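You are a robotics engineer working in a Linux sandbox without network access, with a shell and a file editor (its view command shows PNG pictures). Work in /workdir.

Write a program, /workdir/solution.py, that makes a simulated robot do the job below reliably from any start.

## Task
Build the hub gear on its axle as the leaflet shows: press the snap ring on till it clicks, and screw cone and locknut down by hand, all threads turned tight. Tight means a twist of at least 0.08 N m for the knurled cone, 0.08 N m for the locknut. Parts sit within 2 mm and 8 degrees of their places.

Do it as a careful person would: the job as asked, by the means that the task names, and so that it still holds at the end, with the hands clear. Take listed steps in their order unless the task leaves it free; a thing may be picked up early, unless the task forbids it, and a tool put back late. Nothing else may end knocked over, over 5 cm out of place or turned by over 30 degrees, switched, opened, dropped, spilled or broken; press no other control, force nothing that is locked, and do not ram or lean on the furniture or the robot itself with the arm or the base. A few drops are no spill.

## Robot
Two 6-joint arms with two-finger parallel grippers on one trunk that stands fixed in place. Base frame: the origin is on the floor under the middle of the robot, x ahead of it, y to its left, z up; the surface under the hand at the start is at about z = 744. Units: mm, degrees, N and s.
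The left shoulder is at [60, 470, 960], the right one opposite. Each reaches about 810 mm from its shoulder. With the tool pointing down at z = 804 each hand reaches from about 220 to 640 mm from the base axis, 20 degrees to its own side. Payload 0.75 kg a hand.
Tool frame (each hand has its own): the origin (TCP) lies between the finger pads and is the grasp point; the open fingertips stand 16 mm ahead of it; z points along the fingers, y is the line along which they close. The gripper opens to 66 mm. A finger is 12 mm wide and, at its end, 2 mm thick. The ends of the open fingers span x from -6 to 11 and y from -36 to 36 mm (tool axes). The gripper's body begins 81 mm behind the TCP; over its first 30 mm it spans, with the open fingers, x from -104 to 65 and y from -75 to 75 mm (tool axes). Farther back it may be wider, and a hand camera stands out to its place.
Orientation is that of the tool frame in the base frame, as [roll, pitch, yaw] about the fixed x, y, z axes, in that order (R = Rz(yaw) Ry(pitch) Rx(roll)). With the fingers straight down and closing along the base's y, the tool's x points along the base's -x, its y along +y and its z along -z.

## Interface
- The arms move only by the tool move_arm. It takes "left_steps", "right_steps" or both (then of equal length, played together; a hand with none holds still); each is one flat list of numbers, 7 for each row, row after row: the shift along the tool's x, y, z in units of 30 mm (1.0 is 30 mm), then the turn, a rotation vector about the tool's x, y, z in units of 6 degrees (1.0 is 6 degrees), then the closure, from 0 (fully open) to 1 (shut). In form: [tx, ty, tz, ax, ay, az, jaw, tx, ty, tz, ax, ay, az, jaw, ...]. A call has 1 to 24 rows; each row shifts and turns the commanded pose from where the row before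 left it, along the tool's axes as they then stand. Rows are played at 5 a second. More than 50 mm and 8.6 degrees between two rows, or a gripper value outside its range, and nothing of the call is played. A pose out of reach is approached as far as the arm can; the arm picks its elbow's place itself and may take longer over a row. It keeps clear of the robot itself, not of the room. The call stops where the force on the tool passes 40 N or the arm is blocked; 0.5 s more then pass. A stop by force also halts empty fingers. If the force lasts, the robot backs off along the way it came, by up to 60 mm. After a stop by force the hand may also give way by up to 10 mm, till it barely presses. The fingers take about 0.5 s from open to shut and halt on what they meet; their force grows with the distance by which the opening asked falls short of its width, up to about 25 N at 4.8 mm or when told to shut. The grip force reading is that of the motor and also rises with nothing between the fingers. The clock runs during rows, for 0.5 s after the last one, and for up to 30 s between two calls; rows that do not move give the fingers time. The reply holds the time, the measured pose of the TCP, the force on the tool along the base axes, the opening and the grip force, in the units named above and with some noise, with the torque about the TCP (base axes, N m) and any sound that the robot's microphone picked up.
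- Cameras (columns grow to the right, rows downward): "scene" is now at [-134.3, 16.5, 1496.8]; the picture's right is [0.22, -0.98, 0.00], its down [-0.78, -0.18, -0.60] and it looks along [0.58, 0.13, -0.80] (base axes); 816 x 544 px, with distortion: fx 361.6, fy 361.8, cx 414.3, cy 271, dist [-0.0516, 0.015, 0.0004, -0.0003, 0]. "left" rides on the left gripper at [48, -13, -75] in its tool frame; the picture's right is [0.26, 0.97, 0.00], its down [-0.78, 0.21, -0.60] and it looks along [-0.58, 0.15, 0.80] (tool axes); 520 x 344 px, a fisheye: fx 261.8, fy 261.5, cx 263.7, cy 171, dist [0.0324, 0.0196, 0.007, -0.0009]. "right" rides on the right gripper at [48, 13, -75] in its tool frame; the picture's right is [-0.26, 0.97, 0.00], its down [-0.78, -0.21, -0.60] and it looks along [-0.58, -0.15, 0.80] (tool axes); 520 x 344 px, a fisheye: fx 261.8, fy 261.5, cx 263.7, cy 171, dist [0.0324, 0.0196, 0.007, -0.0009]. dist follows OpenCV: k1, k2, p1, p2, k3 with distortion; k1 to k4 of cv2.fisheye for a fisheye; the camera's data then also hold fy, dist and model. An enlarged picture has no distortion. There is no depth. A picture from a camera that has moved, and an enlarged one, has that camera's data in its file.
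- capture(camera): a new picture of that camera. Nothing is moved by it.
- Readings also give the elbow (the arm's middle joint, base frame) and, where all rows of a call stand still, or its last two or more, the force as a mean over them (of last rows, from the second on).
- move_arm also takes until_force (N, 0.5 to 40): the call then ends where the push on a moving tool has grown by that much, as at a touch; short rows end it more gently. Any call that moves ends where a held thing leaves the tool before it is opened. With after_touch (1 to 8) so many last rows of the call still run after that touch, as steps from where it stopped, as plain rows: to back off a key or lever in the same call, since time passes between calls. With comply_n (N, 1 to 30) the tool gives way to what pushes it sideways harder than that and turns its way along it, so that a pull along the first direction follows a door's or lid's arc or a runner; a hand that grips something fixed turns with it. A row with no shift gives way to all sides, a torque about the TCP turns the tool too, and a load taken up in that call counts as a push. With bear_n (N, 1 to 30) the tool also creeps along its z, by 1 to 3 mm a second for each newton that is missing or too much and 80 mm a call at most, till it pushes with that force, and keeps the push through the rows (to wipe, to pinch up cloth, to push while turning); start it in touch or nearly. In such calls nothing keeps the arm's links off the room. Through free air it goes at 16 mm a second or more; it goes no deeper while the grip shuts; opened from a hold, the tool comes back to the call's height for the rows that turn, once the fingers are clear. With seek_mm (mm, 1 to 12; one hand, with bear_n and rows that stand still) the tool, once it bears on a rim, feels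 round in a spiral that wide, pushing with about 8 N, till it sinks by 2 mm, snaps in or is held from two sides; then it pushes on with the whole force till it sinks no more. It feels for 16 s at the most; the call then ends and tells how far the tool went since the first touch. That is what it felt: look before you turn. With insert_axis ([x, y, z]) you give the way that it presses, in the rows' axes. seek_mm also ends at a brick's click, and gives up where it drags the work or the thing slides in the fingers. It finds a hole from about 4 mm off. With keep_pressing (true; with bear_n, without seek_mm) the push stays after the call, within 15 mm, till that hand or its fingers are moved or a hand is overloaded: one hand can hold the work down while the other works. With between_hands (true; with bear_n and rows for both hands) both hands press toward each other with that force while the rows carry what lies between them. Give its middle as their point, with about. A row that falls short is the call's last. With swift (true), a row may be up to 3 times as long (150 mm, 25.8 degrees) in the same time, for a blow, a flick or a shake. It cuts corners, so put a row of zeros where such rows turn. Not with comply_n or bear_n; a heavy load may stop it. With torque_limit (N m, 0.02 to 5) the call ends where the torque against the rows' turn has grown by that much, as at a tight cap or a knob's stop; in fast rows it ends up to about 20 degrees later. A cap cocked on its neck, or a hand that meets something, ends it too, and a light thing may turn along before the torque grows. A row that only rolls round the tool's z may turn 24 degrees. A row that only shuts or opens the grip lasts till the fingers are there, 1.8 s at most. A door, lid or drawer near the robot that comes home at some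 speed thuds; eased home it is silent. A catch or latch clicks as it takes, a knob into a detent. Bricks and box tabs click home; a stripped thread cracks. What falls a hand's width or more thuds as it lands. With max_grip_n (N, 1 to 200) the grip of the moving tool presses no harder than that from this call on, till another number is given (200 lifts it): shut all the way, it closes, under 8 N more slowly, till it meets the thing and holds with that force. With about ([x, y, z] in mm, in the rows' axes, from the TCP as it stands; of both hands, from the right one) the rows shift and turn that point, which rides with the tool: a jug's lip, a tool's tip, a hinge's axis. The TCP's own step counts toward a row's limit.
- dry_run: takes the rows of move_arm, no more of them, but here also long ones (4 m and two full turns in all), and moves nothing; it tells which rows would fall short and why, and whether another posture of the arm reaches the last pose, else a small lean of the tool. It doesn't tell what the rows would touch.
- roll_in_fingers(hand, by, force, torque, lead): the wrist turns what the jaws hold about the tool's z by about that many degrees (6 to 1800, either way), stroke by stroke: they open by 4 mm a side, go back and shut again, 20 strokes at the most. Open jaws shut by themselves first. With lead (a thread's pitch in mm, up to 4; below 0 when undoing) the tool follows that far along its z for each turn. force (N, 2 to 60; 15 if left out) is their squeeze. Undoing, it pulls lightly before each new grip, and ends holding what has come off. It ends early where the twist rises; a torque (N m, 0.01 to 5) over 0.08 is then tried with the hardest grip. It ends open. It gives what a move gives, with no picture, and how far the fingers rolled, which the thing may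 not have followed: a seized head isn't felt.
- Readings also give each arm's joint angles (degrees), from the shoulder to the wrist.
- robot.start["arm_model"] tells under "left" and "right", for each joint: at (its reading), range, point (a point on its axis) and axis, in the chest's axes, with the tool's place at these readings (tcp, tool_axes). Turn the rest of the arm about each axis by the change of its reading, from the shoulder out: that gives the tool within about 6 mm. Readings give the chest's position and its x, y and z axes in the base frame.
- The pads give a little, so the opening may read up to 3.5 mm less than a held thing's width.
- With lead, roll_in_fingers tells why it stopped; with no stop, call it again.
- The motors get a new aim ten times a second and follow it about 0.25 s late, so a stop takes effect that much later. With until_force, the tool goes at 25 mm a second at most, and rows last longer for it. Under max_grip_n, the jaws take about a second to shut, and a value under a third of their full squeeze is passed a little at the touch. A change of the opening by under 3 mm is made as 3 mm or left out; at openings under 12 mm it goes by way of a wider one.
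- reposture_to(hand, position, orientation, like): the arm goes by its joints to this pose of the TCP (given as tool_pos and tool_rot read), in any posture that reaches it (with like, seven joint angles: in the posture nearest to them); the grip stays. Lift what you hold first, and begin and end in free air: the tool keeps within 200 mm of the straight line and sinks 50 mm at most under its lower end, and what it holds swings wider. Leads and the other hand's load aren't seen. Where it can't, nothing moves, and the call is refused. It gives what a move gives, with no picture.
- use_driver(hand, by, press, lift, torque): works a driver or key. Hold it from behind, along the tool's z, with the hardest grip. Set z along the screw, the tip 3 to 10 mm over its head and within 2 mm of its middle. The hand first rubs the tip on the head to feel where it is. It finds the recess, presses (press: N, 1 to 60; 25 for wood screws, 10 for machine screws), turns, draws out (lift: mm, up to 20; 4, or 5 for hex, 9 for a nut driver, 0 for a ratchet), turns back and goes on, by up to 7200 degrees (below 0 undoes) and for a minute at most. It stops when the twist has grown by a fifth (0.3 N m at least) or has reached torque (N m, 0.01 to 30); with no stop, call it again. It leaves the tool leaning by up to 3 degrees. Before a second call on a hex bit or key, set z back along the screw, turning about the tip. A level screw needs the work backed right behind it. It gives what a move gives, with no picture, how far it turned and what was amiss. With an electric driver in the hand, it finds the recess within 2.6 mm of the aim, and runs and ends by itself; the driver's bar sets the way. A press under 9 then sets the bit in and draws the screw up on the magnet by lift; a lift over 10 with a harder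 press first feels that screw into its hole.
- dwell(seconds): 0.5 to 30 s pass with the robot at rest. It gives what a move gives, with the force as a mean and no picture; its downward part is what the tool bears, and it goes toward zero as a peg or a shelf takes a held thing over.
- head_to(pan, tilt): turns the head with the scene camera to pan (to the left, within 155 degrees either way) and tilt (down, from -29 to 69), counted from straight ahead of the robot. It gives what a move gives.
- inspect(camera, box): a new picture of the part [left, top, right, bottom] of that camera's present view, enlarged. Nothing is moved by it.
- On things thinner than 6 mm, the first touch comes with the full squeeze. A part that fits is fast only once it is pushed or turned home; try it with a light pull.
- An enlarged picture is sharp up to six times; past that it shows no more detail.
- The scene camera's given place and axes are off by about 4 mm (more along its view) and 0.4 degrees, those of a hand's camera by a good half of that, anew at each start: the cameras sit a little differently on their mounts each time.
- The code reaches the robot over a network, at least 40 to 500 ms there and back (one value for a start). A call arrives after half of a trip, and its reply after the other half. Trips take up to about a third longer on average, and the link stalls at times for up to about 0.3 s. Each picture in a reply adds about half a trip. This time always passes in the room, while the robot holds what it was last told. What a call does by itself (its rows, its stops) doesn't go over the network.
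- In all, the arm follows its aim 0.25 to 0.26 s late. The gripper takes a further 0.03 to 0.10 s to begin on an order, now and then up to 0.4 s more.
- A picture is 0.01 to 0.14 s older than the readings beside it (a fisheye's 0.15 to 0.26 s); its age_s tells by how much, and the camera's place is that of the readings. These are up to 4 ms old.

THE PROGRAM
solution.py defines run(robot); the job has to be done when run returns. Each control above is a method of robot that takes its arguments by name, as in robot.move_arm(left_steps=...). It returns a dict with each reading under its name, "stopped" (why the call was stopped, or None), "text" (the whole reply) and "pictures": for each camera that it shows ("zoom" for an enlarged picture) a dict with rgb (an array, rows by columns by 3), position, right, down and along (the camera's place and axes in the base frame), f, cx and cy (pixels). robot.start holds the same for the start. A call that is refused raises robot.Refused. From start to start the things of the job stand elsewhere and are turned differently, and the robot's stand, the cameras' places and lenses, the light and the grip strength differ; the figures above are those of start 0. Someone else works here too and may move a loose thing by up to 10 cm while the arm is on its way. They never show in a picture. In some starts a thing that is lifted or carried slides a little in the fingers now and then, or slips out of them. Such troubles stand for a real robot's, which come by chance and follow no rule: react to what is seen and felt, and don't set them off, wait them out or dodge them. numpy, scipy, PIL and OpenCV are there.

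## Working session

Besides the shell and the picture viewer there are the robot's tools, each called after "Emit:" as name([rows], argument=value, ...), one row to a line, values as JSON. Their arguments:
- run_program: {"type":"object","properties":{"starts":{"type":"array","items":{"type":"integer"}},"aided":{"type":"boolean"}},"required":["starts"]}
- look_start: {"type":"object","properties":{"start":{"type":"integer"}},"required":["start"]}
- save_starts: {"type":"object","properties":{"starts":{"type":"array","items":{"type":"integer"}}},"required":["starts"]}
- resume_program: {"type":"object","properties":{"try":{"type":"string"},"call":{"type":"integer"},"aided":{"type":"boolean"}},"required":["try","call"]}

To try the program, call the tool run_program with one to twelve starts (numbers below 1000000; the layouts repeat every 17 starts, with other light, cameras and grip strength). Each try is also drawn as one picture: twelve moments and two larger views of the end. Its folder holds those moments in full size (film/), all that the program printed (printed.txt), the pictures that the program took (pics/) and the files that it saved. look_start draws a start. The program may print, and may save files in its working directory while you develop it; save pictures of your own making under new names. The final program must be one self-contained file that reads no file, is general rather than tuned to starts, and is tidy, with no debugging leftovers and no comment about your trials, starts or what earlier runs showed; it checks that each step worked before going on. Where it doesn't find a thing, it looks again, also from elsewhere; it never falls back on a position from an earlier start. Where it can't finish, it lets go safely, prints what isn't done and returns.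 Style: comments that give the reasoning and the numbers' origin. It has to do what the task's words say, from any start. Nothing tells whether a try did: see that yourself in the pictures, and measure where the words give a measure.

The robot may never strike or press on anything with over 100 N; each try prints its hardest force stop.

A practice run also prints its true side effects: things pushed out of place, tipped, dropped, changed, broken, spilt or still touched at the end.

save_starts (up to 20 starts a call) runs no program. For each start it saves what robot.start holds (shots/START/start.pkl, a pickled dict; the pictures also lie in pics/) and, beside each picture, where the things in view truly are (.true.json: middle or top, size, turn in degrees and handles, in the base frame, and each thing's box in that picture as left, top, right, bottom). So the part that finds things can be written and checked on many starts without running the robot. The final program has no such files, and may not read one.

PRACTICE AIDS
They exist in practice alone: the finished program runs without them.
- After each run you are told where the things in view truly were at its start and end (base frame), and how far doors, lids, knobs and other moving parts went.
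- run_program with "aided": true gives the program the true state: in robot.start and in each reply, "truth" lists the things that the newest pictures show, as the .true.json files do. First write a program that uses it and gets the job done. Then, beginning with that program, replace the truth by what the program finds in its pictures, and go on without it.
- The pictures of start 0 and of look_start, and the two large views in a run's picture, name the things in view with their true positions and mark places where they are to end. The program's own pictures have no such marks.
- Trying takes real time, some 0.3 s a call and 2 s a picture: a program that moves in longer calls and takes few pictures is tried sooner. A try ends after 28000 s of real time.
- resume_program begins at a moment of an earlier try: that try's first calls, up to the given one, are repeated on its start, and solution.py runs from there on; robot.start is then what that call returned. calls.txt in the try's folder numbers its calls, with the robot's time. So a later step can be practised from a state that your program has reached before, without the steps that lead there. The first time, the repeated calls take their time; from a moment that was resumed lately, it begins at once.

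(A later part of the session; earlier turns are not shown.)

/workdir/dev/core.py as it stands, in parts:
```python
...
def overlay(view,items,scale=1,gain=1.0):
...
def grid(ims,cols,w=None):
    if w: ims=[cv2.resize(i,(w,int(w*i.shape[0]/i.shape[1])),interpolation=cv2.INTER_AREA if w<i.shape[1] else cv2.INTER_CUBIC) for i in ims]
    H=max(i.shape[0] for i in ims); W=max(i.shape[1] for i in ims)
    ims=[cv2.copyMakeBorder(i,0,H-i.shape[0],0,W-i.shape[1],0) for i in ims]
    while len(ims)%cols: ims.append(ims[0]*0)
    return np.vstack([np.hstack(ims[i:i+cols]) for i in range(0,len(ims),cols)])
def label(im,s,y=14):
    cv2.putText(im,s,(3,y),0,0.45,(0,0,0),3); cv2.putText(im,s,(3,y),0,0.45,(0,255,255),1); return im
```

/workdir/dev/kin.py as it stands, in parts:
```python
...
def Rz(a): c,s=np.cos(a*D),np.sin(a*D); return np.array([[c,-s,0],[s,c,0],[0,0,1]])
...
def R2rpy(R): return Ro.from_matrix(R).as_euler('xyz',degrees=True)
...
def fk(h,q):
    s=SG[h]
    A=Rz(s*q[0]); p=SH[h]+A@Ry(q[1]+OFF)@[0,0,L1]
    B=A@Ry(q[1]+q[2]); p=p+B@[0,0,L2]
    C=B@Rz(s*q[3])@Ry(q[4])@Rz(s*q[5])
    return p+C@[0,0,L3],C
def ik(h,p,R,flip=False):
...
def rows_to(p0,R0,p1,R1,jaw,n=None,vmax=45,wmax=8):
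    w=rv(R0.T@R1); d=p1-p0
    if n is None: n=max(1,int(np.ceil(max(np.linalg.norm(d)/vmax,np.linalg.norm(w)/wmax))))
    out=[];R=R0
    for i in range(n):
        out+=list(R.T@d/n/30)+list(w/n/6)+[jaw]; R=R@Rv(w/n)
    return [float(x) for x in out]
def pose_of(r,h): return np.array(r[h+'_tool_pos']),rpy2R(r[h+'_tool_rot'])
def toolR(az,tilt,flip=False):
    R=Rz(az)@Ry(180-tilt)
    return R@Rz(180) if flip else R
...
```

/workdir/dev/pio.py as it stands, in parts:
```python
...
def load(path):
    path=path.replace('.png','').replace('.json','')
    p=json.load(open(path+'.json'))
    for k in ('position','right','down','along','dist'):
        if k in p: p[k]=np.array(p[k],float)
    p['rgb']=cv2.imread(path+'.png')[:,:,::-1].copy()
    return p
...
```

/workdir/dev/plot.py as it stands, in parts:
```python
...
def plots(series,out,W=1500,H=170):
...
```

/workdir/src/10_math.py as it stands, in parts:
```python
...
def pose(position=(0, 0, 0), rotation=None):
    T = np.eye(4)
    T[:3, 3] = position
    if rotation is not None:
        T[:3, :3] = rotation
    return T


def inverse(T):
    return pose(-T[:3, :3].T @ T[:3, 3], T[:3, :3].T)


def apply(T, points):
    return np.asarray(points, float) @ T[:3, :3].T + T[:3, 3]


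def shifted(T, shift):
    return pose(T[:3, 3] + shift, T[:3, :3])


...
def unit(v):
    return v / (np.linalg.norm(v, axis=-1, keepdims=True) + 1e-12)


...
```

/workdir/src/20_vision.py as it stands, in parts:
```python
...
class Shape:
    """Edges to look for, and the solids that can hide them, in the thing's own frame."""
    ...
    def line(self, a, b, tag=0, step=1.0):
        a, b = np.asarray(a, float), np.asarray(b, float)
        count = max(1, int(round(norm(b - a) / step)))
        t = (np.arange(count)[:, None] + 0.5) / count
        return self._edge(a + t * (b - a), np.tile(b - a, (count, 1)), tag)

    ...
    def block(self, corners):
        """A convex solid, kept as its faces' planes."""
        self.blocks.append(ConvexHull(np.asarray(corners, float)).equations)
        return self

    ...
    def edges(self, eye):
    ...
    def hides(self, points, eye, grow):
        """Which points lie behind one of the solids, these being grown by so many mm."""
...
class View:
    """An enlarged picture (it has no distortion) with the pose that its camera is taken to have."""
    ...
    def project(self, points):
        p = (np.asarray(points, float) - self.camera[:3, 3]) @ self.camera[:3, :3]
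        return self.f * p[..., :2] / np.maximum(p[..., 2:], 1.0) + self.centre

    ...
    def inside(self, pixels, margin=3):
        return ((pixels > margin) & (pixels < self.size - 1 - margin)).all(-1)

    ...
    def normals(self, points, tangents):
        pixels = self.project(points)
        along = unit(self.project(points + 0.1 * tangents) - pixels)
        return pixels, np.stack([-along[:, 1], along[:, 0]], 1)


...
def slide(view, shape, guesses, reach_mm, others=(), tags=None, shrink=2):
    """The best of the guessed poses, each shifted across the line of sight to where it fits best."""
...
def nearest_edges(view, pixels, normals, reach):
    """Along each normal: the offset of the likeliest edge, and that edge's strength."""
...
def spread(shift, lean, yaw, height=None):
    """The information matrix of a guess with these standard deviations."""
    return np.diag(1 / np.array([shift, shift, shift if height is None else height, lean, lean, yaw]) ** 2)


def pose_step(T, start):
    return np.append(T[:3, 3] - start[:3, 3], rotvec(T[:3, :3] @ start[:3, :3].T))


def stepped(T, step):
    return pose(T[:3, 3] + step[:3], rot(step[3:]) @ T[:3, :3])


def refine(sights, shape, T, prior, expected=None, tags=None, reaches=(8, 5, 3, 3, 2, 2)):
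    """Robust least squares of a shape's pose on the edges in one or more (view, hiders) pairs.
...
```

Emit:
run_program(starts=[0,1,3,4])

```text
start 0: the program ran to its end; ended at 34 s after 32 calls; force stops 0; side effects: none; picture: runs/008_start0/film.png
truly, at the start (base frame, mm): ball cage middle [253.0, 239.0, 747.0], turned -91.0 degrees; ball cage middle [238.0, 179.0, 747.0], turned -112.0 degrees; planet carrier middle [360.0, 188.0, 753.0], turned -90.0 degrees; planet pin middle [277.0, -48.0, 754.0], turned -105.0 degrees; planet gear middle [222.0, 102.0, 753.0], turned -90.0 degrees; planet pin middle [360.0, -78.0, 754.0], turned -37.0 degrees; planet gear middle [238.0, 68.0, 749.0], turned -84.0 degrees; planet pin middle [361.0, 133.0, 754.0], turned 157.0 degrees; planet gear middle [236.0, -52.0, 749.0], turned -104.0 degrees; gear ring middle [452.0, 230.0, 755.0], turned -98.0 degrees; pawl middle [327.0, 36.0, 750.0], turned 143.0 degrees; pawl middle [331.0, -78.0, 750.0], turned -73.0 degrees; bronze clutch middle [286.0, 95.0, 752.0], turned -105.0 degrees; ball ring middle [477.0, 79.0, 753.0], turned -89.0 degrees; sprocket driver middle [369.0, -22.0, 755.0], turned -86.0 degrees; dust ring middle [442.0, -95.0, 753.0], turned -90.0 degrees
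truly, at the end (base frame, mm): ball cage middle [253.0, 239.0, 747.0], turned -91.0 degrees; ball cage middle [238.0, 179.0, 747.0], turned -112.0 degrees; planet carrier middle [360.0, 188.0, 753.0], turned -90.0 degrees; planet pin middle [277.0, -48.0, 754.0], turned -105.0 degrees; planet gear middle [222.0, 102.0, 753.0], turned -90.0 degrees; planet pin middle [360.0, -78.0, 754.0], turned -37.0 degrees; planet gear middle [238.0, 68.0, 749.0], turned -84.0 degrees; planet pin middle [361.0, 133.0, 754.0], turned 157.0 degrees; planet gear middle [236.0, -52.0, 749.0], turned -104.0 degrees; gear ring middle [452.0, 230.0, 755.0], turned -98.0 degrees; pawl middle [327.0, 36.0, 750.0], turned 143.0 degrees; pawl middle [331.0, -78.0, 750.0], turned -73.0 degrees; bronze clutch middle [286.0, 95.0, 752.0], turned -105.0 degrees; ball ring middle [477.0, 79.0, 753.0], turned -89.0 degrees; sprocket driver middle [369.0, -22.0, 755.0], turned -86.0 degrees; dust ring middle [442.0, -95.0, 753.0], turned -90.0 degrees

start 1: the program ran to its end; ended at 27 s after 22 calls; force stops 0; side effects: none; picture: runs/008_start1/film.png
truly, at the start (base frame, mm): ball cage middle [335.0, 138.0, 753.0], turned -87.0 degrees; ball cage middle [335.0, 75.0, 753.0], turned -90.0 degrees; planet carrier middle [410.0, 88.0, 753.0], turned -90.0 degrees; planet gear middle [304.0, 32.0, 749.0], turned -57.0 degrees; planet pin middle [309.0, -132.0, 754.0], turned -1.0 degrees; planet gear middle [322.0, -64.0, 749.0], turned -83.0 degrees; planet pin middle [359.0, -75.0, 754.0], turned 149.0 degrees; planet gear middle [286.0, -57.0, 749.0], turned -100.0 degrees; gear ring middle [533.0, 96.0, 755.0], turned -89.0 degrees; pawl middle [286.0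, -166.0, 750.0], turned -98.0 degrees; pawl middle [430.0, -207.0, 750.0], turned -100.0 degrees; bronze clutch middle [374.0, 15.0, 750.0], turned -105.0 degrees; ball ring middle [526.0, 16.0, 753.0], turned 100.0 degrees; sprocket driver middle [426.0, -158.0, 755.0], turned -89.0 degrees; dust ring middle [492.0, -195.0, 753.0], turned -90.0 degrees; three-lug sprocket middle [538.0, -100.0, 755.0], turned -90.0 degrees
truly, at the end (base frame, mm): ball cage middle [335.0, 138.0, 753.0], turned -87.0 degrees; ball cage middle [335.0, 75.0, 753.0], turned -90.0 degrees; planet carrier middle [410.0, 88.0, 753.0], turned -90.0 degrees; planet pin middle [479.0, 157.0, 754.0], turned 43.0 degrees; planet gear middle [304.0, 32.0, 749.0], turned -57.0 degrees; planet pin middle [309.0, -132.0, 754.0], turned -1.0 degrees; planet gear middle [322.0, -64.0, 749.0], turned -83.0 degrees; planet pin middle [359.0, -75.0, 754.0], turned 149.0 degrees; planet gear middle [286.0, -57.0, 749.0], turned -100.0 degrees; gear ring middle [533.0, 96.0, 755.0], turned -89.0 degrees; pawl middle [286.0, -166.0, 750.0], turned -98.0 degrees; pawl middle [430.0, -207.0, 750.0], turned -100.0 degrees; bronze clutch middle [374.0, 15.0, 750.0], turned -105.0 degrees; ball ring middle [526.0, 16.0, 753.0], turned 100.0 degrees; sprocket driver middle [426.0, -158.0, 755.0], turned -89.0 degrees; dust ring middle [492.0, -195.0, 753.0], turned -90.0 degrees

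start 3: the program ran to its end; ended at 24 s after 22 calls; force stops 0; side effects: none; picture: runs/008_start3/film.png
truly, at the start (base frame, mm): ball cage middle [435.0, 38.0, 753.0], turned -90.0 degrees; ball cage middle [435.0, -25.0, 753.0], turned -90.0 degrees; planet carrier middle [510.0, -12.0, 753.0], turned -90.0 degrees; planet gear middle [381.0, -60.0, 749.0], turned -104.0 degrees; planet gear middle [405.0, -120.0, 749.0], turned -87.0 degrees; planet pin middle [513.0, -278.0, 754.0], turned 53.0 degrees; planet gear middle [377.0, -186.0, 751.0], turned -97.0 degrees; gear ring middle [617.0, 31.0, 755.0], turned -104.0 degrees; pawl middle [384.0, -280.0, 750.0], turned 45.0 degrees; bronze clutch middle [450.0, -74.0, 750.0], turned -101.0 degrees; ball ring middle [638.0, -114.0, 753.0], turned -115.0 degrees; sprocket driver middle [511.0, -221.0, 755.0], turned -54.0 degrees; dust ring middle [592.0, -295.0, 753.0], turned -90.0 degrees; three-lug sprocket middle [638.0, -200.0, 755.0], turned -90.0 degrees; snap ring middle [435.0, -290.0, 755.0], turned -90.0 degrees; knurled cone middle [458.0, -138.0, 748.0], turned -108.0 degrees
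truly, at the end (base frame, mm): ball cage middle [435.0, 38.0, 753.0], turned -90.0 degrees; ball cage middle [435.0, -25.0, 753.0], turned -90.0 degrees; planet carrier middle [510.0, -12.0, 753.0], turned -90.0 degrees; planet pin middle [527.0, 37.0, 754.0], turned 54.0 degrees; planet gear middle [381.0, -60.0, 749.0], turned -104.0 degrees; planet gear middle [405.0, -120.0, 749.0], turned -87.0 degrees; planet pin middle [513.0, -278.0, 754.0], turned 53.0 degrees; planet gear middle [377.0, -186.0, 751.0], turned -97.0 degrees; gear ring middle [617.0, 31.0, 755.0], turned -104.0 degrees; pawl middle [384.0, -280.0, 750.0], turned 45.0 degrees; bronze clutch middle [450.0, -74.0, 750.0], turned -101.0 degrees; ball ring middle [638.0, -114.0, 753.0], turned -115.0 degrees; sprocket driver middle [511.0, -221.0, 755.0], turned -54.0 degrees; dust ring middle [592.0, -295.0, 753.0], turned -90.0 degrees; three-lug sprocket middle [638.0, -200.0, 755.0], turned -90.0 degrees; snap ring middle [435.0, -290.0, 755.0], turned -90.0 degrees

start 4: the program ran to its end; ended at 26 s after 22 calls; force stops 0; side effects: none; picture: runs/008_start4/film.png
truly, at the start (base frame, mm): ball cage middle [285.0, 138.0, 753.0], turned -90.0 degrees; ball cage middle [285.0, 75.0, 753.0], turned -90.0 degrees; planet carrier middle [360.0, 88.0, 753.0], turned -90.0 degrees; planet pin middle [274.0, -106.0, 754.0], turned -51.0 degrees; planet gear middle [235.0, 68.0, 749.0], turned -74.0 degrees; planet gear middle [233.0, 24.0, 749.0], turned -72.0 degrees; planet gear middle [242.0, -82.0, 749.0], turned -93.0 degrees; gear ring middle [448.0, 133.0, 755.0], turned -90.0 degrees; pawl middle [206.0, -183.0, 750.0], turned 19.0 degrees; pawl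 middle [350.0, -168.0, 750.0], turned 55.0 degrees; bronze clutch middle [325.0, 30.0, 750.0], turned -76.0 degrees; ball ring middle [451.0, -10.0, 753.0], turned -103.0 degrees; sprocket driver middle [402.0, -124.0, 755.0], turned -73.0 degrees; dust ring middle [442.0, -195.0, 753.0], turned -90.0 degrees; three-lug sprocket middle [488.0, -100.0, 755.0], turned -90.0 degrees; snap ring middle [285.0, -190.0, 755.0], turned -90.0 degrees
truly, at the end (base frame, mm): ball cage middle [285.0, 138.0, 753.0], turned -90.0 degrees; ball cage middle [285.0, 75.0, 753.0], turned -90.0 degrees; planet carrier middle [360.0, 88.0, 753.0], turned -90.0 degrees; planet pin middle [274.0, -106.0, 754.0], turned -51.0 degrees; planet gear middle [235.0, 68.0, 749.0], turned -74.0 degrees; planet pin middle [500.0, 117.0, 754.0], turned 113.0 degrees; planet gear middle [233.0, 24.0, 749.0], turned -72.0 degrees; planet pin middle [508.0, 25.0, 754.0], turned 148.0 degrees; planet gear middle [242.0, -82.0, 749.0], turned -93.0 degrees; gear ring middle [448.0, 133.0, 755.0], turned -90.0 degrees; pawl middle [206.0, -183.0, 750.0], turned 19.0 degrees; pawl middle [350.0, -168.0, 750.0], turned 55.0 degrees; bronze clutch middle [325.0, 30.0, 750.0], turned -76.0 degrees; ball ring middle [451.0, -10.0, 753.0], turned -103.0 degrees; sprocket driver middle [402.0, -124.0, 755.0], turned -73.0 degrees; dust ring middle [442.0, -195.0, 753.0], turned -90.0 degrees
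```

```bash
cd /workdir; python3 - <<'E'
import sys; sys.path.insert(0,'dev')
from core import *
import pickle
s,log=pickle.load(open('runs/008_start0/log.pkl','rb'))
g=lambda im:(255*(im/255.)**0.6).astype(np.uint8)
ims=[label(g(l['pic']['rgb'][:,:,::-1]),f"{i} {l['r'][l['h']+'_gripper_width']} f{l['pic']['f']}") for i,l in enumerate(log)]
cv2.imwrite('m0.png',grid([ims[0],ims[1],ims[2]],3)); cv2.imwrite('m1.png',grid(ims[8:],2))
E
```

```text
(no output)
```

View /workdir/m0.png

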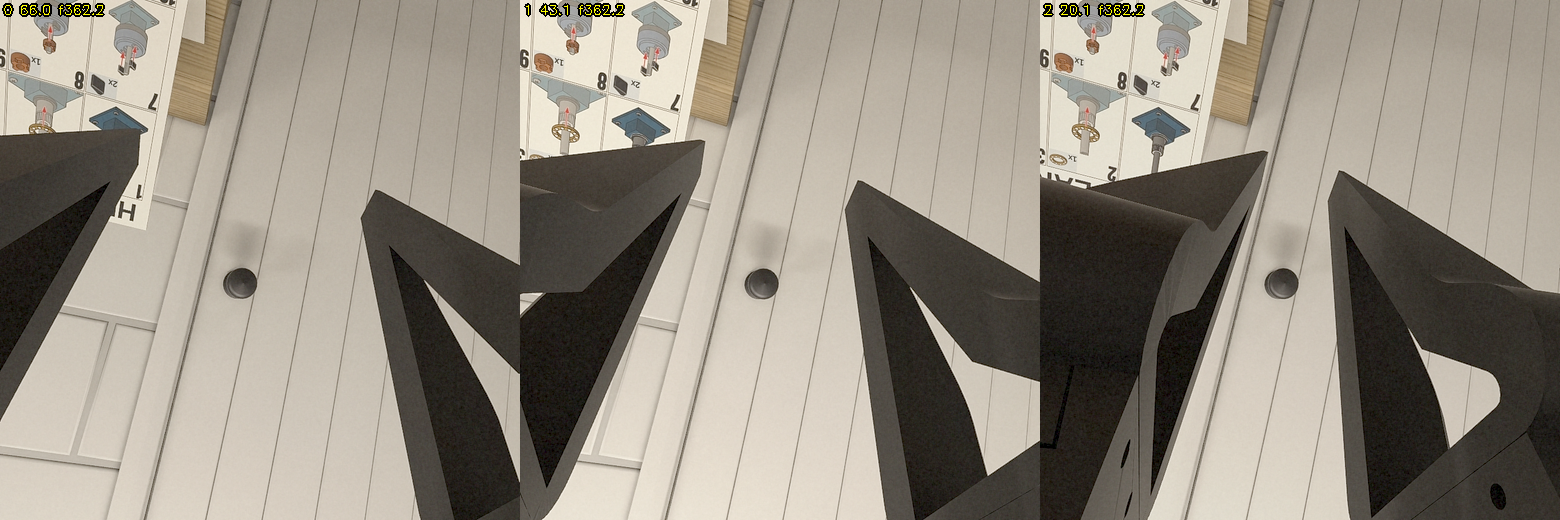

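View /workdir/m1.png

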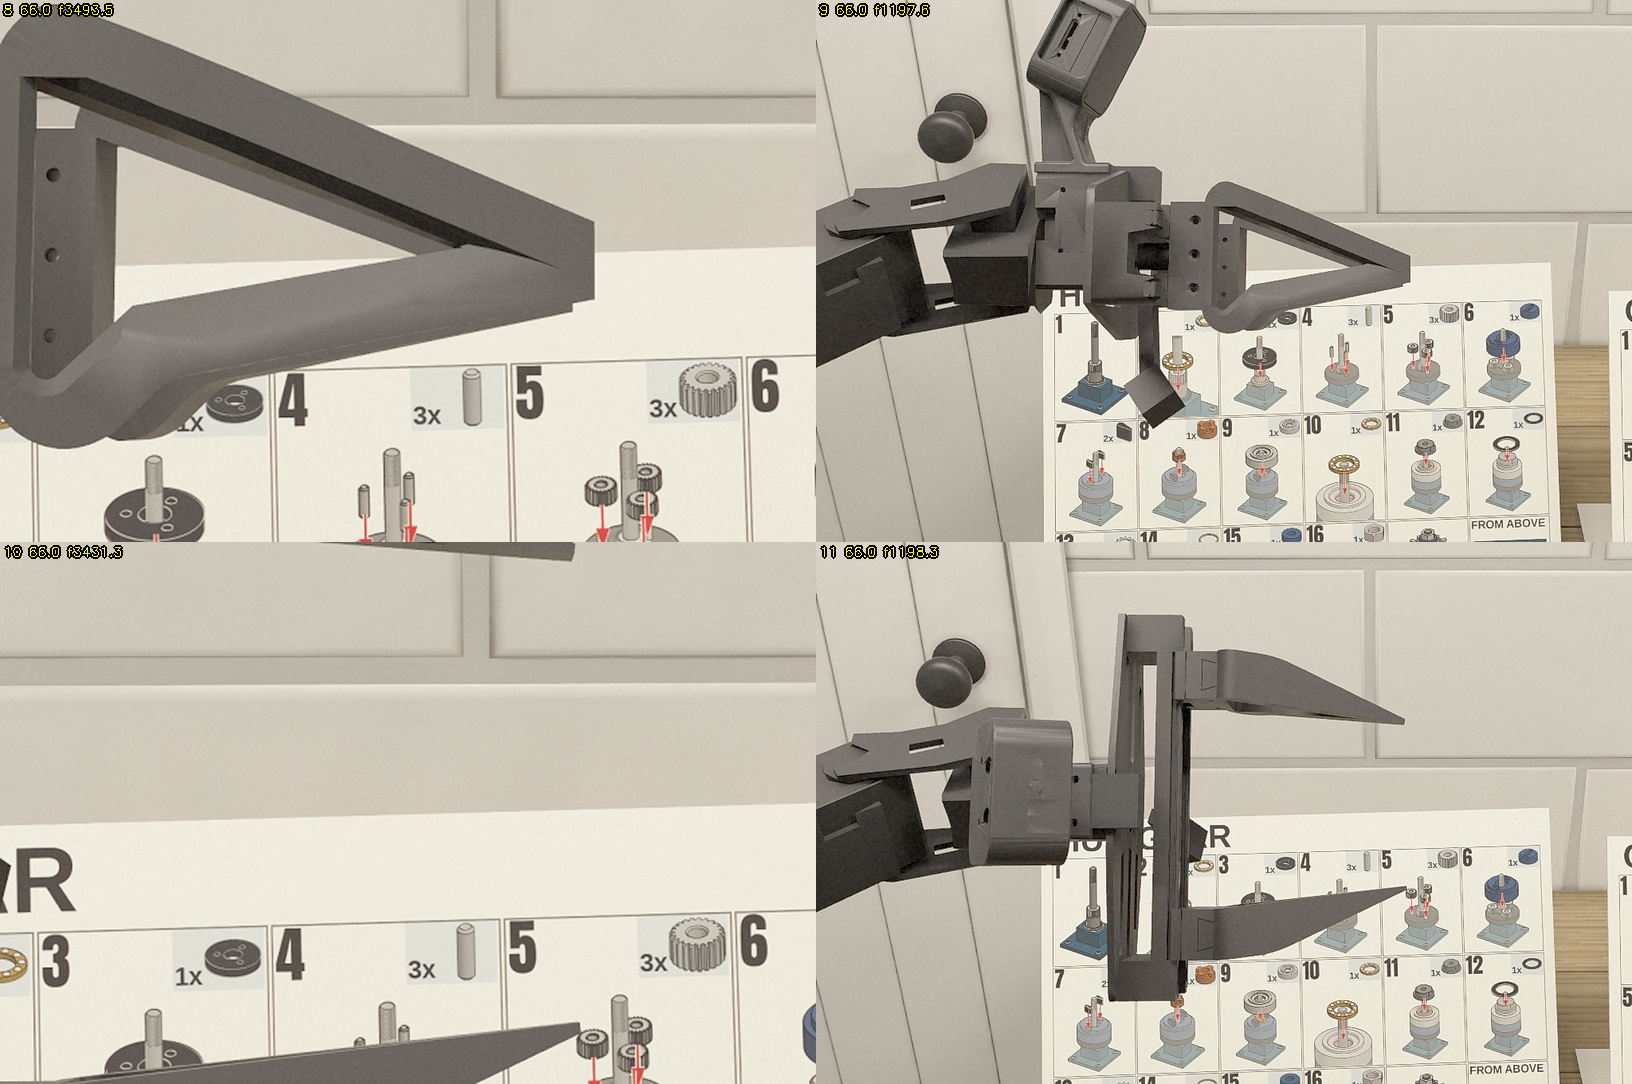

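```bash
cd /workdir; cat > dev/a6.py <<'E'
import sys; sys.path.insert(0,'dev')
from ba import *
import pickle,kin
def nominal_mount(h):
    s=1 if h=='left' else -1
    al=unit(np.array([-0.5760,0.1527*s,0.8031])); ri=unit(np.array([0.2562*s,0.9666,0])); ri=unit(ri-al*(al@ri))
    return pose([47.5,-12.5*s,-75.1],np.stack([ri,np.cross(al,ri),al],1))
P=dict(xa=0.,xb=10.,y0=0.,t=1.8,zt=16.,xc=-19.,xd=19.5,yi=6.,yo=19.,yi2=6.,yo2=19.,w1=0.,w2=0.,xd2=19.5,dz=0.,dx=0.)
ZB=-30
def fingers(P,w):
    s=Shape()
    for sg in (-1,1):
        Y=lambda y:sg*(w/2+y+P['w1']*(66-w)/46)
        zt=P['zt']+sg*P['dz']; dx=sg*P['dx']
        tip=[np.array([x+dx,Y(y),zt]) for x,y in ((P['xa'],P['y0']),(P['xb'],P['y0']),(P['xb'],P['y0']+P['t']),(P['xa'],P['y0']+P['t']))]
        bas=[np.array([x+dx,Y(y),ZB]) for x,y in ((P['xc'],P['yi']),(P['xd'],P['yi2']),(P['xd2'],P['yo2']),(P['xc'],P['yo']))]
        s.block(tip+bas)
        s.line(tip[0],tip[1],1,.5).line(tip[1],tip[2],1,.5)
        for k in (0,1,2): s.line(tip[k],tip[k]+(bas[k]-tip[k])*.8,2,.7)
    return s
groups=[]
for st in (0,1,3,4):
    start,log=pickle.load(open(f'runs/008_start{st}/log.pkl','rb'))
    for h in ('left','right'):
        L=[l for l in log if l['h']==h and l['name']=='own']
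        groups.append(dict(st=st,h=h,T=np.eye(4),vs=[(View(l['pic'],nominal_mount(h)),l['r'][h+'_gripper_width']) for l in L[:3]]))
for g in groups:
    v,w=g['vs'][0]; sc,g['T']=slide(v,fingers(P,w),[shifted(np.eye(4),v.camera[:3,2]*d) for d in (-4,-2,0,2,4)],6,shrink=3)
    g['T']=refine([(v,())],fingers(P,w),g['T'],spread(3,.4,.4),expected=np.eye(4),reaches=(12,12,8,8,5)).T
free=['xa','xb','y0','t','xc','xd','yi','yo2','yi2','w1','xd2','dz','dx']
P0=dict(P)
for reach in (14,14,10,10,8,6,4,3,2,2,1.5,1.5,1.5):
    n=len(free); H=np.eye(n)/9; gg=-np.array([P[k]-P0[k] for k in free])/9; keep=[]
    for g in groups:
        A=np.zeros((6+n,6+n)); b=np.zeros(6+n); T=g['T']; sh=[]
        for v,w in g['vs']:
            S=fingers(P,w); eye=apply(inverse(T),v.camera[:3,3]); p,t,_=S.edges(eye); m=~S.hides(p,eye,-.3); pw=apply(T,p)
            px,nn=v.normals(pw,t@T[:3,:3].T); m&=v.inside(px); px,nn,pw=px[m],nn[m],pw[m]
            off,stg=nearest_edges(v,px,nn,reach)
            rate=np.stack([((v.project(pw+0.01*e)-px)*nn).sum(1)/0.01 for e in np.eye(3)],1)
            Jq=[((v.project(apply(T,fingers(dict(P,**{k:P[k]+1e-4}),w).points[m]))-px)*nn).sum(1)/1e-4 for k in free]
            J=np.hstack([rate,np.cross(pw-T[:3,3],rate)*DEG,np.array(Jq).T]); wt=stg**2/(stg**2+6)*np.clip(1-(off/reach)**2,0,1)**2
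            A+=J.T@(J*wt[:,None]); b+=J.T@(wt*off); sh.append(((abs(off)<1)&(stg>1.5)).mean())
        pr=spread(2,.25,.25); A[:6,:6]+=pr; b[:6]-=pr@pose_step(T,np.eye(4)); g['sh']=sh
        Ai=np.linalg.inv(A[:6,:6]); H+=A[6:,6:]-A[6:,:6]@Ai@A[:6,6:]; gg+=b[6:]-A[6:,:6]@Ai@b[:6]; keep.append((g,Ai,A[:6,6:],b[:6]))
    d=np.linalg.solve(H,gg)
    for k,x in zip(free,d): P[k]+=x
    for g,Ai,B,b in keep: g['T']=stepped(g['T'],Ai@(b-B@d))
print({k:round(P[k],2) for k in P})
for g in groups:
    M=nominal_mount(g['h']); Mt=inverse(g['T'])@M
    print(g['st'],g['h'],pose_step(g['T'],np.eye(4)),np.array(g['sh']),'mount err in cam frame',pose_step(inverse(M)@Mt,np.eye(4)))
gm=lambda im:(255*(im/255.)**0.6).astype(np.uint8)
g=groups[3]; cv2.imwrite('m0.png',grid([gm(overlay(v,[(fingers(P,w),g['T'])])) for v,w in g['vs']],3))
E
python3 dev/a6.py
```

```text
{'xa': np.float64(-1.75), 'xb': np.float64(8.25), 'y0': np.float64(-0.43), 't': np.float64(1.0), 'zt': 16.0, 'xc': np.float64(-17.98), 'xd': np.float64(23.35), 'yi': np.float64(4.0), 'yo': 19.0, 'yi2': np.float64(0.97), 'yo2': np.float64(22.28), 'w1': np.float64(0.3), 'w2': 0.0, 'xd2': np.float64(16.82), 'dz': np.float64(-0.05), 'dx': np.float64(0.04)}
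0 left [ 0.89 -0.36  0.3   0.19 -0.1   0.49] [0.74 0.79 1.  ] mount err in cam frame [-0.57  1.03  0.34  0.05  0.46 -0.27]
0 right [ 1.33  1.58 -3.61  0.13  0.05 -0.09] [0.76 0.84 0.77] mount err in cam frame [-1.28 -0.81  3.9  -0.01  0.06  0.16]
1 left [-1.95 -0.37 -0.33  0.4  -0.04  0.05] [0.78 0.86 0.88] mount err in cam frame [ 0.3  -1.74 -0.81 -0.07  0.35  0.2 ]
1 right [ 1.28  1.22 -2.83  0.06 -0.17  0.11] [0.73 0.82 0.81] mount err in cam frame [-0.95 -0.17  3.22  0.18  0.07 -0.08]
3 left [-1.66 -1.15  1.4   0.23 -0.07  0.11] [0.76 0.86 0.82] mount err in cam frame [ 1.12 -0.21 -1.91  0.01  0.26  0.06]
3 right [-0.96  0.22  2.15 -0.15  0.3   0.09] [0.77 0.84 0.85] mount err in cam frame [-0.45  0.05 -2.27 -0.33 -0.   -0.12]
4 left [ 0.65  2.7   2.69  0.07 -0.07  0.11] [0.74 0.74 0.82] mount err in cam frame [-2.98  1.63 -2.19  0.05  0.13 -0.04]
4 right [-0.16 -0.56  0.25  0.09 -0.05  0.24] [0.77 0.84 0.89] mount err in cam frame [ 0.2   0.03 -0.37  0.08  0.2  -0.14]
```

View /workdir/m0.png

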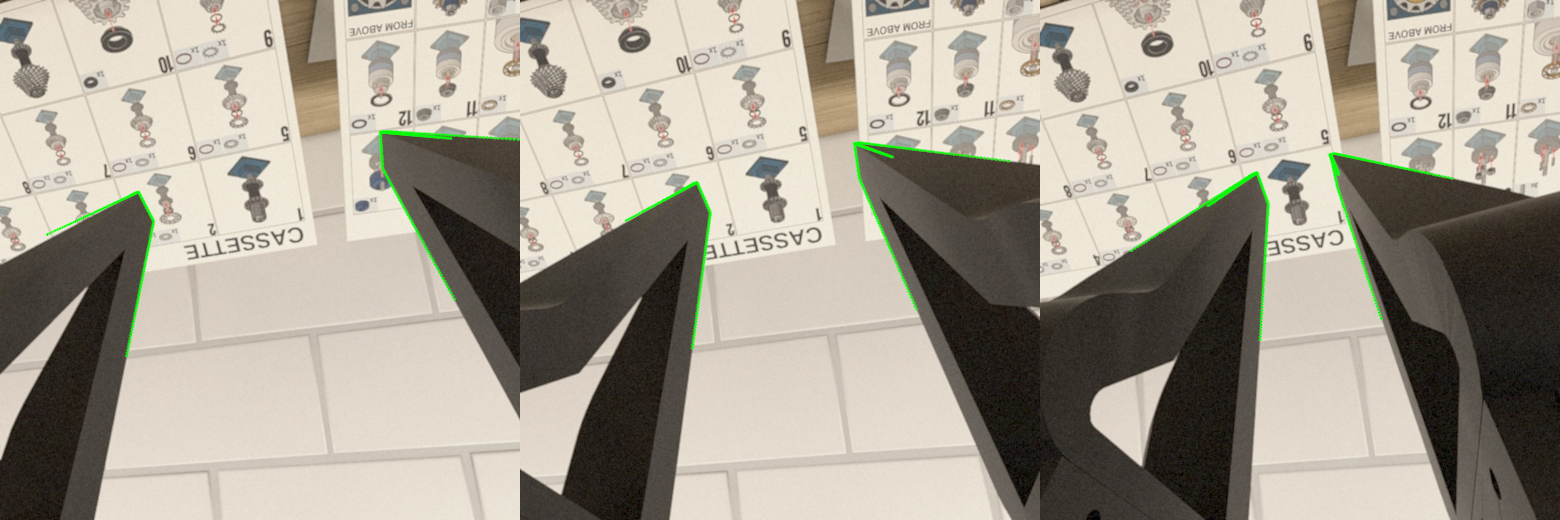

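```bash
cd /workdir
cat > dev/a1.py <<'E'
import sys; sys.path.insert(0,'dev')
from kin import *; from plot import *
import pickle
np.set_printoptions(suppress=True,linewidth=200,precision=2)
log=pickle.load(open('runs/005_start0/log.pkl','rb'))
qc=np.array([l[0] for l in log]); qm=np.array([ik('left',*pose_of(r,'left')) for _,r in log]); n=len(log)//2
e=qm-qc
for k in range(2):
    idx=np.arange(k*n+24,k*n+33); ee=e[idx]-e[idx].mean(0)
    print('joint sd',ee.std(0),'cart',np.array([fk('left',qc[i]+x)[0]-fk('left',qc[i])[0] for i,x in zip(idx,ee)]).std(0))
idx=np.r_[50:80,n+50:n+80]; dq=qm[idx]-qm[idx-1]; dc=qc[idx]-qc[idx-1]
for j in range(6):
    m=abs(dq[:,j])>0.2; X=np.c_[np.sign(dq[m,j]),dc[m,j],idx[m]<n,idx[m]>=n]; c=np.linalg.lstsq(X,e[idx][m,j],rcond=None)[0]
    X2=np.c_[np.sign(dq[m,j]),dc[m],idx[m]<n,idx[m]>=n]; c2=np.linalg.lstsq(X2,e[idx][m,j],rcond=None)[0]
    print(j,m.sum(),c,'res',(X@c-e[idx][m,j]).std().round(3),'|',c2,(X2@c2-e[idx][m,j]).std().round(3))
idx=np.r_[80:86,n+80:n+86]
print(np.c_[qc[idx]-qc[idx-1],e[idx]])
print([round(log[i][1]['time_s']-log[i-1][1]['time_s'],1) for i in idx])
E
python3 dev/a1.py
```

```text
joint sd [0.05 0.05 0.07 0.07 0.09 0.15] cart [0.34 0.26 0.27]
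joint sd [0.06 0.1  0.24 0.16 0.22 0.22] cart [0.45 0.51 0.34]
0 44 [-0.26  0.09  0.02 -0.04] res 0.095 | [-0.26  0.09  0.   -0.01  0.01 -0.01  0.    0.02 -0.04] 0.091
1 20 [-0.75 -0.05  1.27  1.52] res 0.099 | [-0.76  0.01 -0.04 -0.03  0.    0.03 -0.02  1.29  1.53] 0.089
2 45 [-0.37 -0.05  0.5   0.47] res 0.287 | [-0.37 -0.02  0.06 -0.06  0.03  0.01 -0.04  0.51  0.48] 0.269
3 52 [-0.07 -0.09 -0.06  0.08] res 0.138 | [-0.08  0.02  0.01  0.02 -0.08  0.   -0.02 -0.06  0.08] 0.127
4 44 [ 0.16 -0.2   0.03  0.13] res 0.163 | [ 0.16  0.01 -0.01 -0.01 -0.01 -0.2   0.01  0.04  0.13] 0.159
5 42 [-0.01 -0.13 -0.09 -0.02] res 0.179 | [ 0.    0.04  0.03 -0.02  0.   -0.01 -0.16 -0.1  -0.02] 0.169
[[-0.06 -1.7  -1.58 -0.87 -0.63 -1.74 -0.05  2.16  0.86  0.1   0.27  0.21]
 [-1.4   1.99  1.26 -0.28 -1.56  1.08  0.13  0.47  0.09  0.19  0.04 -0.16]
 [ 0.38 -2.46  1.26 -0.02 -0.56  0.74 -0.26  2.26 -0.24  0.11  0.24 -0.48]
 [ 1.36  1.5  -1.99 -1.15  2.   -1.73 -0.17  0.61  1.79  0.12 -0.75  0.46]
 [-1.2   0.04  1.93 -0.35 -0.52  1.65  0.25  0.63  0.03 -0.01  0.17 -0.17]
 [-1.2  -0.64 -2.7   1.96 -1.24 -1.05  0.14  1.25  1.04 -0.27  0.29  0.09]
 [-0.27 -2.01 -0.8  -1.55 -1.86  2.28  0.24  2.61  0.44  0.28  0.82 -0.34]
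 [-1.96 -0.25 -0.31  1.78  0.19 -0.32  0.04  2.27  0.72 -0.15  0.03  0.08]
 [ 0.24  1.74  1.91 -0.82  2.15 -0.77 -0.2   0.56  0.19 -0.02 -0.16  0.45]
 [ 2.43  0.75 -0.54  0.52 -1.05 -0.65  0.05  0.56  0.83 -0.15  0.29  0.47]
 [-1.37 -1.83 -0.   -2.16 -0.16  0.54  0.04  2.43  0.68  0.4   0.39 -0.31]
 [ 0.43  1.6  -2.    1.36 -0.49  0.23 -0.27  0.78  1.42 -0.23 -0.02 -0.25]]
[0.8, 0.8, 0.8, 0.8, 0.8, 0.9, 0.8, 0.9, 0.8, 0.8, 0.8, 0.8]
```

```bash
cd /workdir; cat > solution.py <<'E'
import sys, os; sys.path.insert(0,'/workdir/dev')
import numpy as np, cv2, time, pickle
from kin import *
def run(robot):
    log=[]
    r=robot.reposture_to(hand='right',position=[350,-330,1011],orientation=[180,0,180])
    h='left'
    p,R=np.array([420,40,910.]),toolR(-50,15)
    for mode in ('plain','trig'):
      for j,st in ((0,0.02),(3,0.05),(4,0.05),(2,0.05)):
        p,R=np.array([420,40,910.]),toolR(-50,15)
        r=robot.reposture_to(hand=h,position=list(p),orientation=list(R2rpy(R)))
        q=ik(h,p,R); q[j]+=1.2; p1,R1=fk(h,q); r=robot.move_arm(left_steps=rows_to(p,R,p1,R1,0,n=3)); p,R=p1,R1
        for k in range(30):
            q[j]+=st; p1,R1=fk(h,q)
            rows=rows_to(p,R,p1,R1,0)
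            if mode=='trig': rows=rows_to(p,R,p1,R1@Rz(3),0)+rows_to(p1,R1@Rz(3),p1,R1,0)
            r=robot.move_arm(left_steps=rows); p,R=p1,R1
            log.append((q.copy(),r))
    pickle.dump(log,open('log.pkl','wb'))
E
cat > dev/a1.py <<'E'
import sys,glob; sys.path.insert(0,'dev')
from kin import *; from plot import *
import pickle,cv2
np.set_printoptions(suppress=True,linewidth=200,precision=2)
log=pickle.load(open(sorted(glob.glob('runs/*/log.pkl'))[-1],'rb'))
qc=np.array([l[0] for l in log]); qm=np.array([ik('left',*pose_of(r,'left')) for _,r in log])
pc=np.array([fk('left',q)[0] for q in qc])@Rz(-50); pm=np.array([r['left_tool_pos'] for _,r in log])@Rz(-50)
f=lambda a:(a.reshape(-1,30)-a.reshape(-1,30)[:,:1]).ravel()
plots([(f'j{j}',[f(qc[:,j]),f(qm[:,j])]) for j in (0,2,3,4)]+[(n,[f(pc[:,j]),f(pm[:,j])]) for j,n in enumerate(('rad','lat','z'))],'m0.png',H=140)
E
```

```text
(no output)
```

Emit:
run_program(starts=[0])

```text
start 0: the program ran to its end; ended at 231 s after 257 calls; force stops 0; side effects: none; picture: runs/009_start0/film.png
truly, at the start (base frame, mm): ball cage middle [253.0, 239.0, 747.0], turned -91.0 degrees; ball cage middle [238.0, 179.0, 747.0], turned -112.0 degrees; planet carrier middle [360.0, 188.0, 753.0], turned -90.0 degrees; planet pin middle [277.0, -48.0, 754.0], turned -105.0 degrees; planet gear middle [222.0, 102.0, 753.0], turned -90.0 degrees; planet pin middle [360.0, -78.0, 754.0], turned -37.0 degrees; planet gear middle [238.0, 68.0, 749.0], turned -84.0 degrees; planet pin middle [361.0, 133.0, 754.0], turned 157.0 degrees; planet gear middle [236.0, -52.0, 749.0], turned -104.0 degrees; gear ring middle [452.0, 230.0, 755.0], turned -98.0 degrees; pawl middle [327.0, 36.0, 750.0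], turned 143.0 degrees; pawl middle [331.0, -78.0, 750.0], turned -73.0 degrees; bronze clutch middle [286.0, 95.0, 752.0], turned -105.0 degrees; ball ring middle [477.0, 79.0, 753.0], turned -89.0 degrees; sprocket driver middle [369.0, -22.0, 755.0], turned -86.0 degrees; dust ring middle [442.0, -95.0, 753.0], turned -90.0 degrees
truly, at the end (base frame, mm): ball cage middle [253.0, 239.0, 747.0], turned -91.0 degrees; ball cage middle [238.0, 179.0, 747.0], turned -112.0 degrees; planet carrier middle [360.0, 188.0, 753.0], turned -90.0 degrees; planet pin middle [277.0, -48.0, 754.0], turned -105.0 degrees; planet gear middle [222.0, 102.0, 753.0], turned -90.0 degrees; planet pin middle [360.0, -78.0, 754.0], turned -37.0 degrees; planet gear middle [238.0, 68.0, 749.0], turned -84.0 degrees; planet pin middle [361.0, 133.0, 754.0], turned 157.0 degrees; planet gear middle [236.0, -52.0, 749.0], turned -104.0 degrees; gear ring middle [452.0, 230.0, 755.0], turned -98.0 degrees; pawl middle [327.0, 36.0, 750.0], turned 143.0 degrees; pawl middle [331.0, -78.0, 750.0], turned -73.0 degrees; bronze clutch middle [286.0, 95.0, 752.0], turned -105.0 degrees; ball ring middle [477.0, 79.0, 753.0], turned -89.0 degrees; sprocket driver middle [369.0, -22.0, 755.0], turned -86.0 degrees; dust ring middle [442.0, -95.0, 753.0], turned -90.0 degrees
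```

```bash
cd /workdir; python3 dev/a1.py
```

```text
(no output)
```

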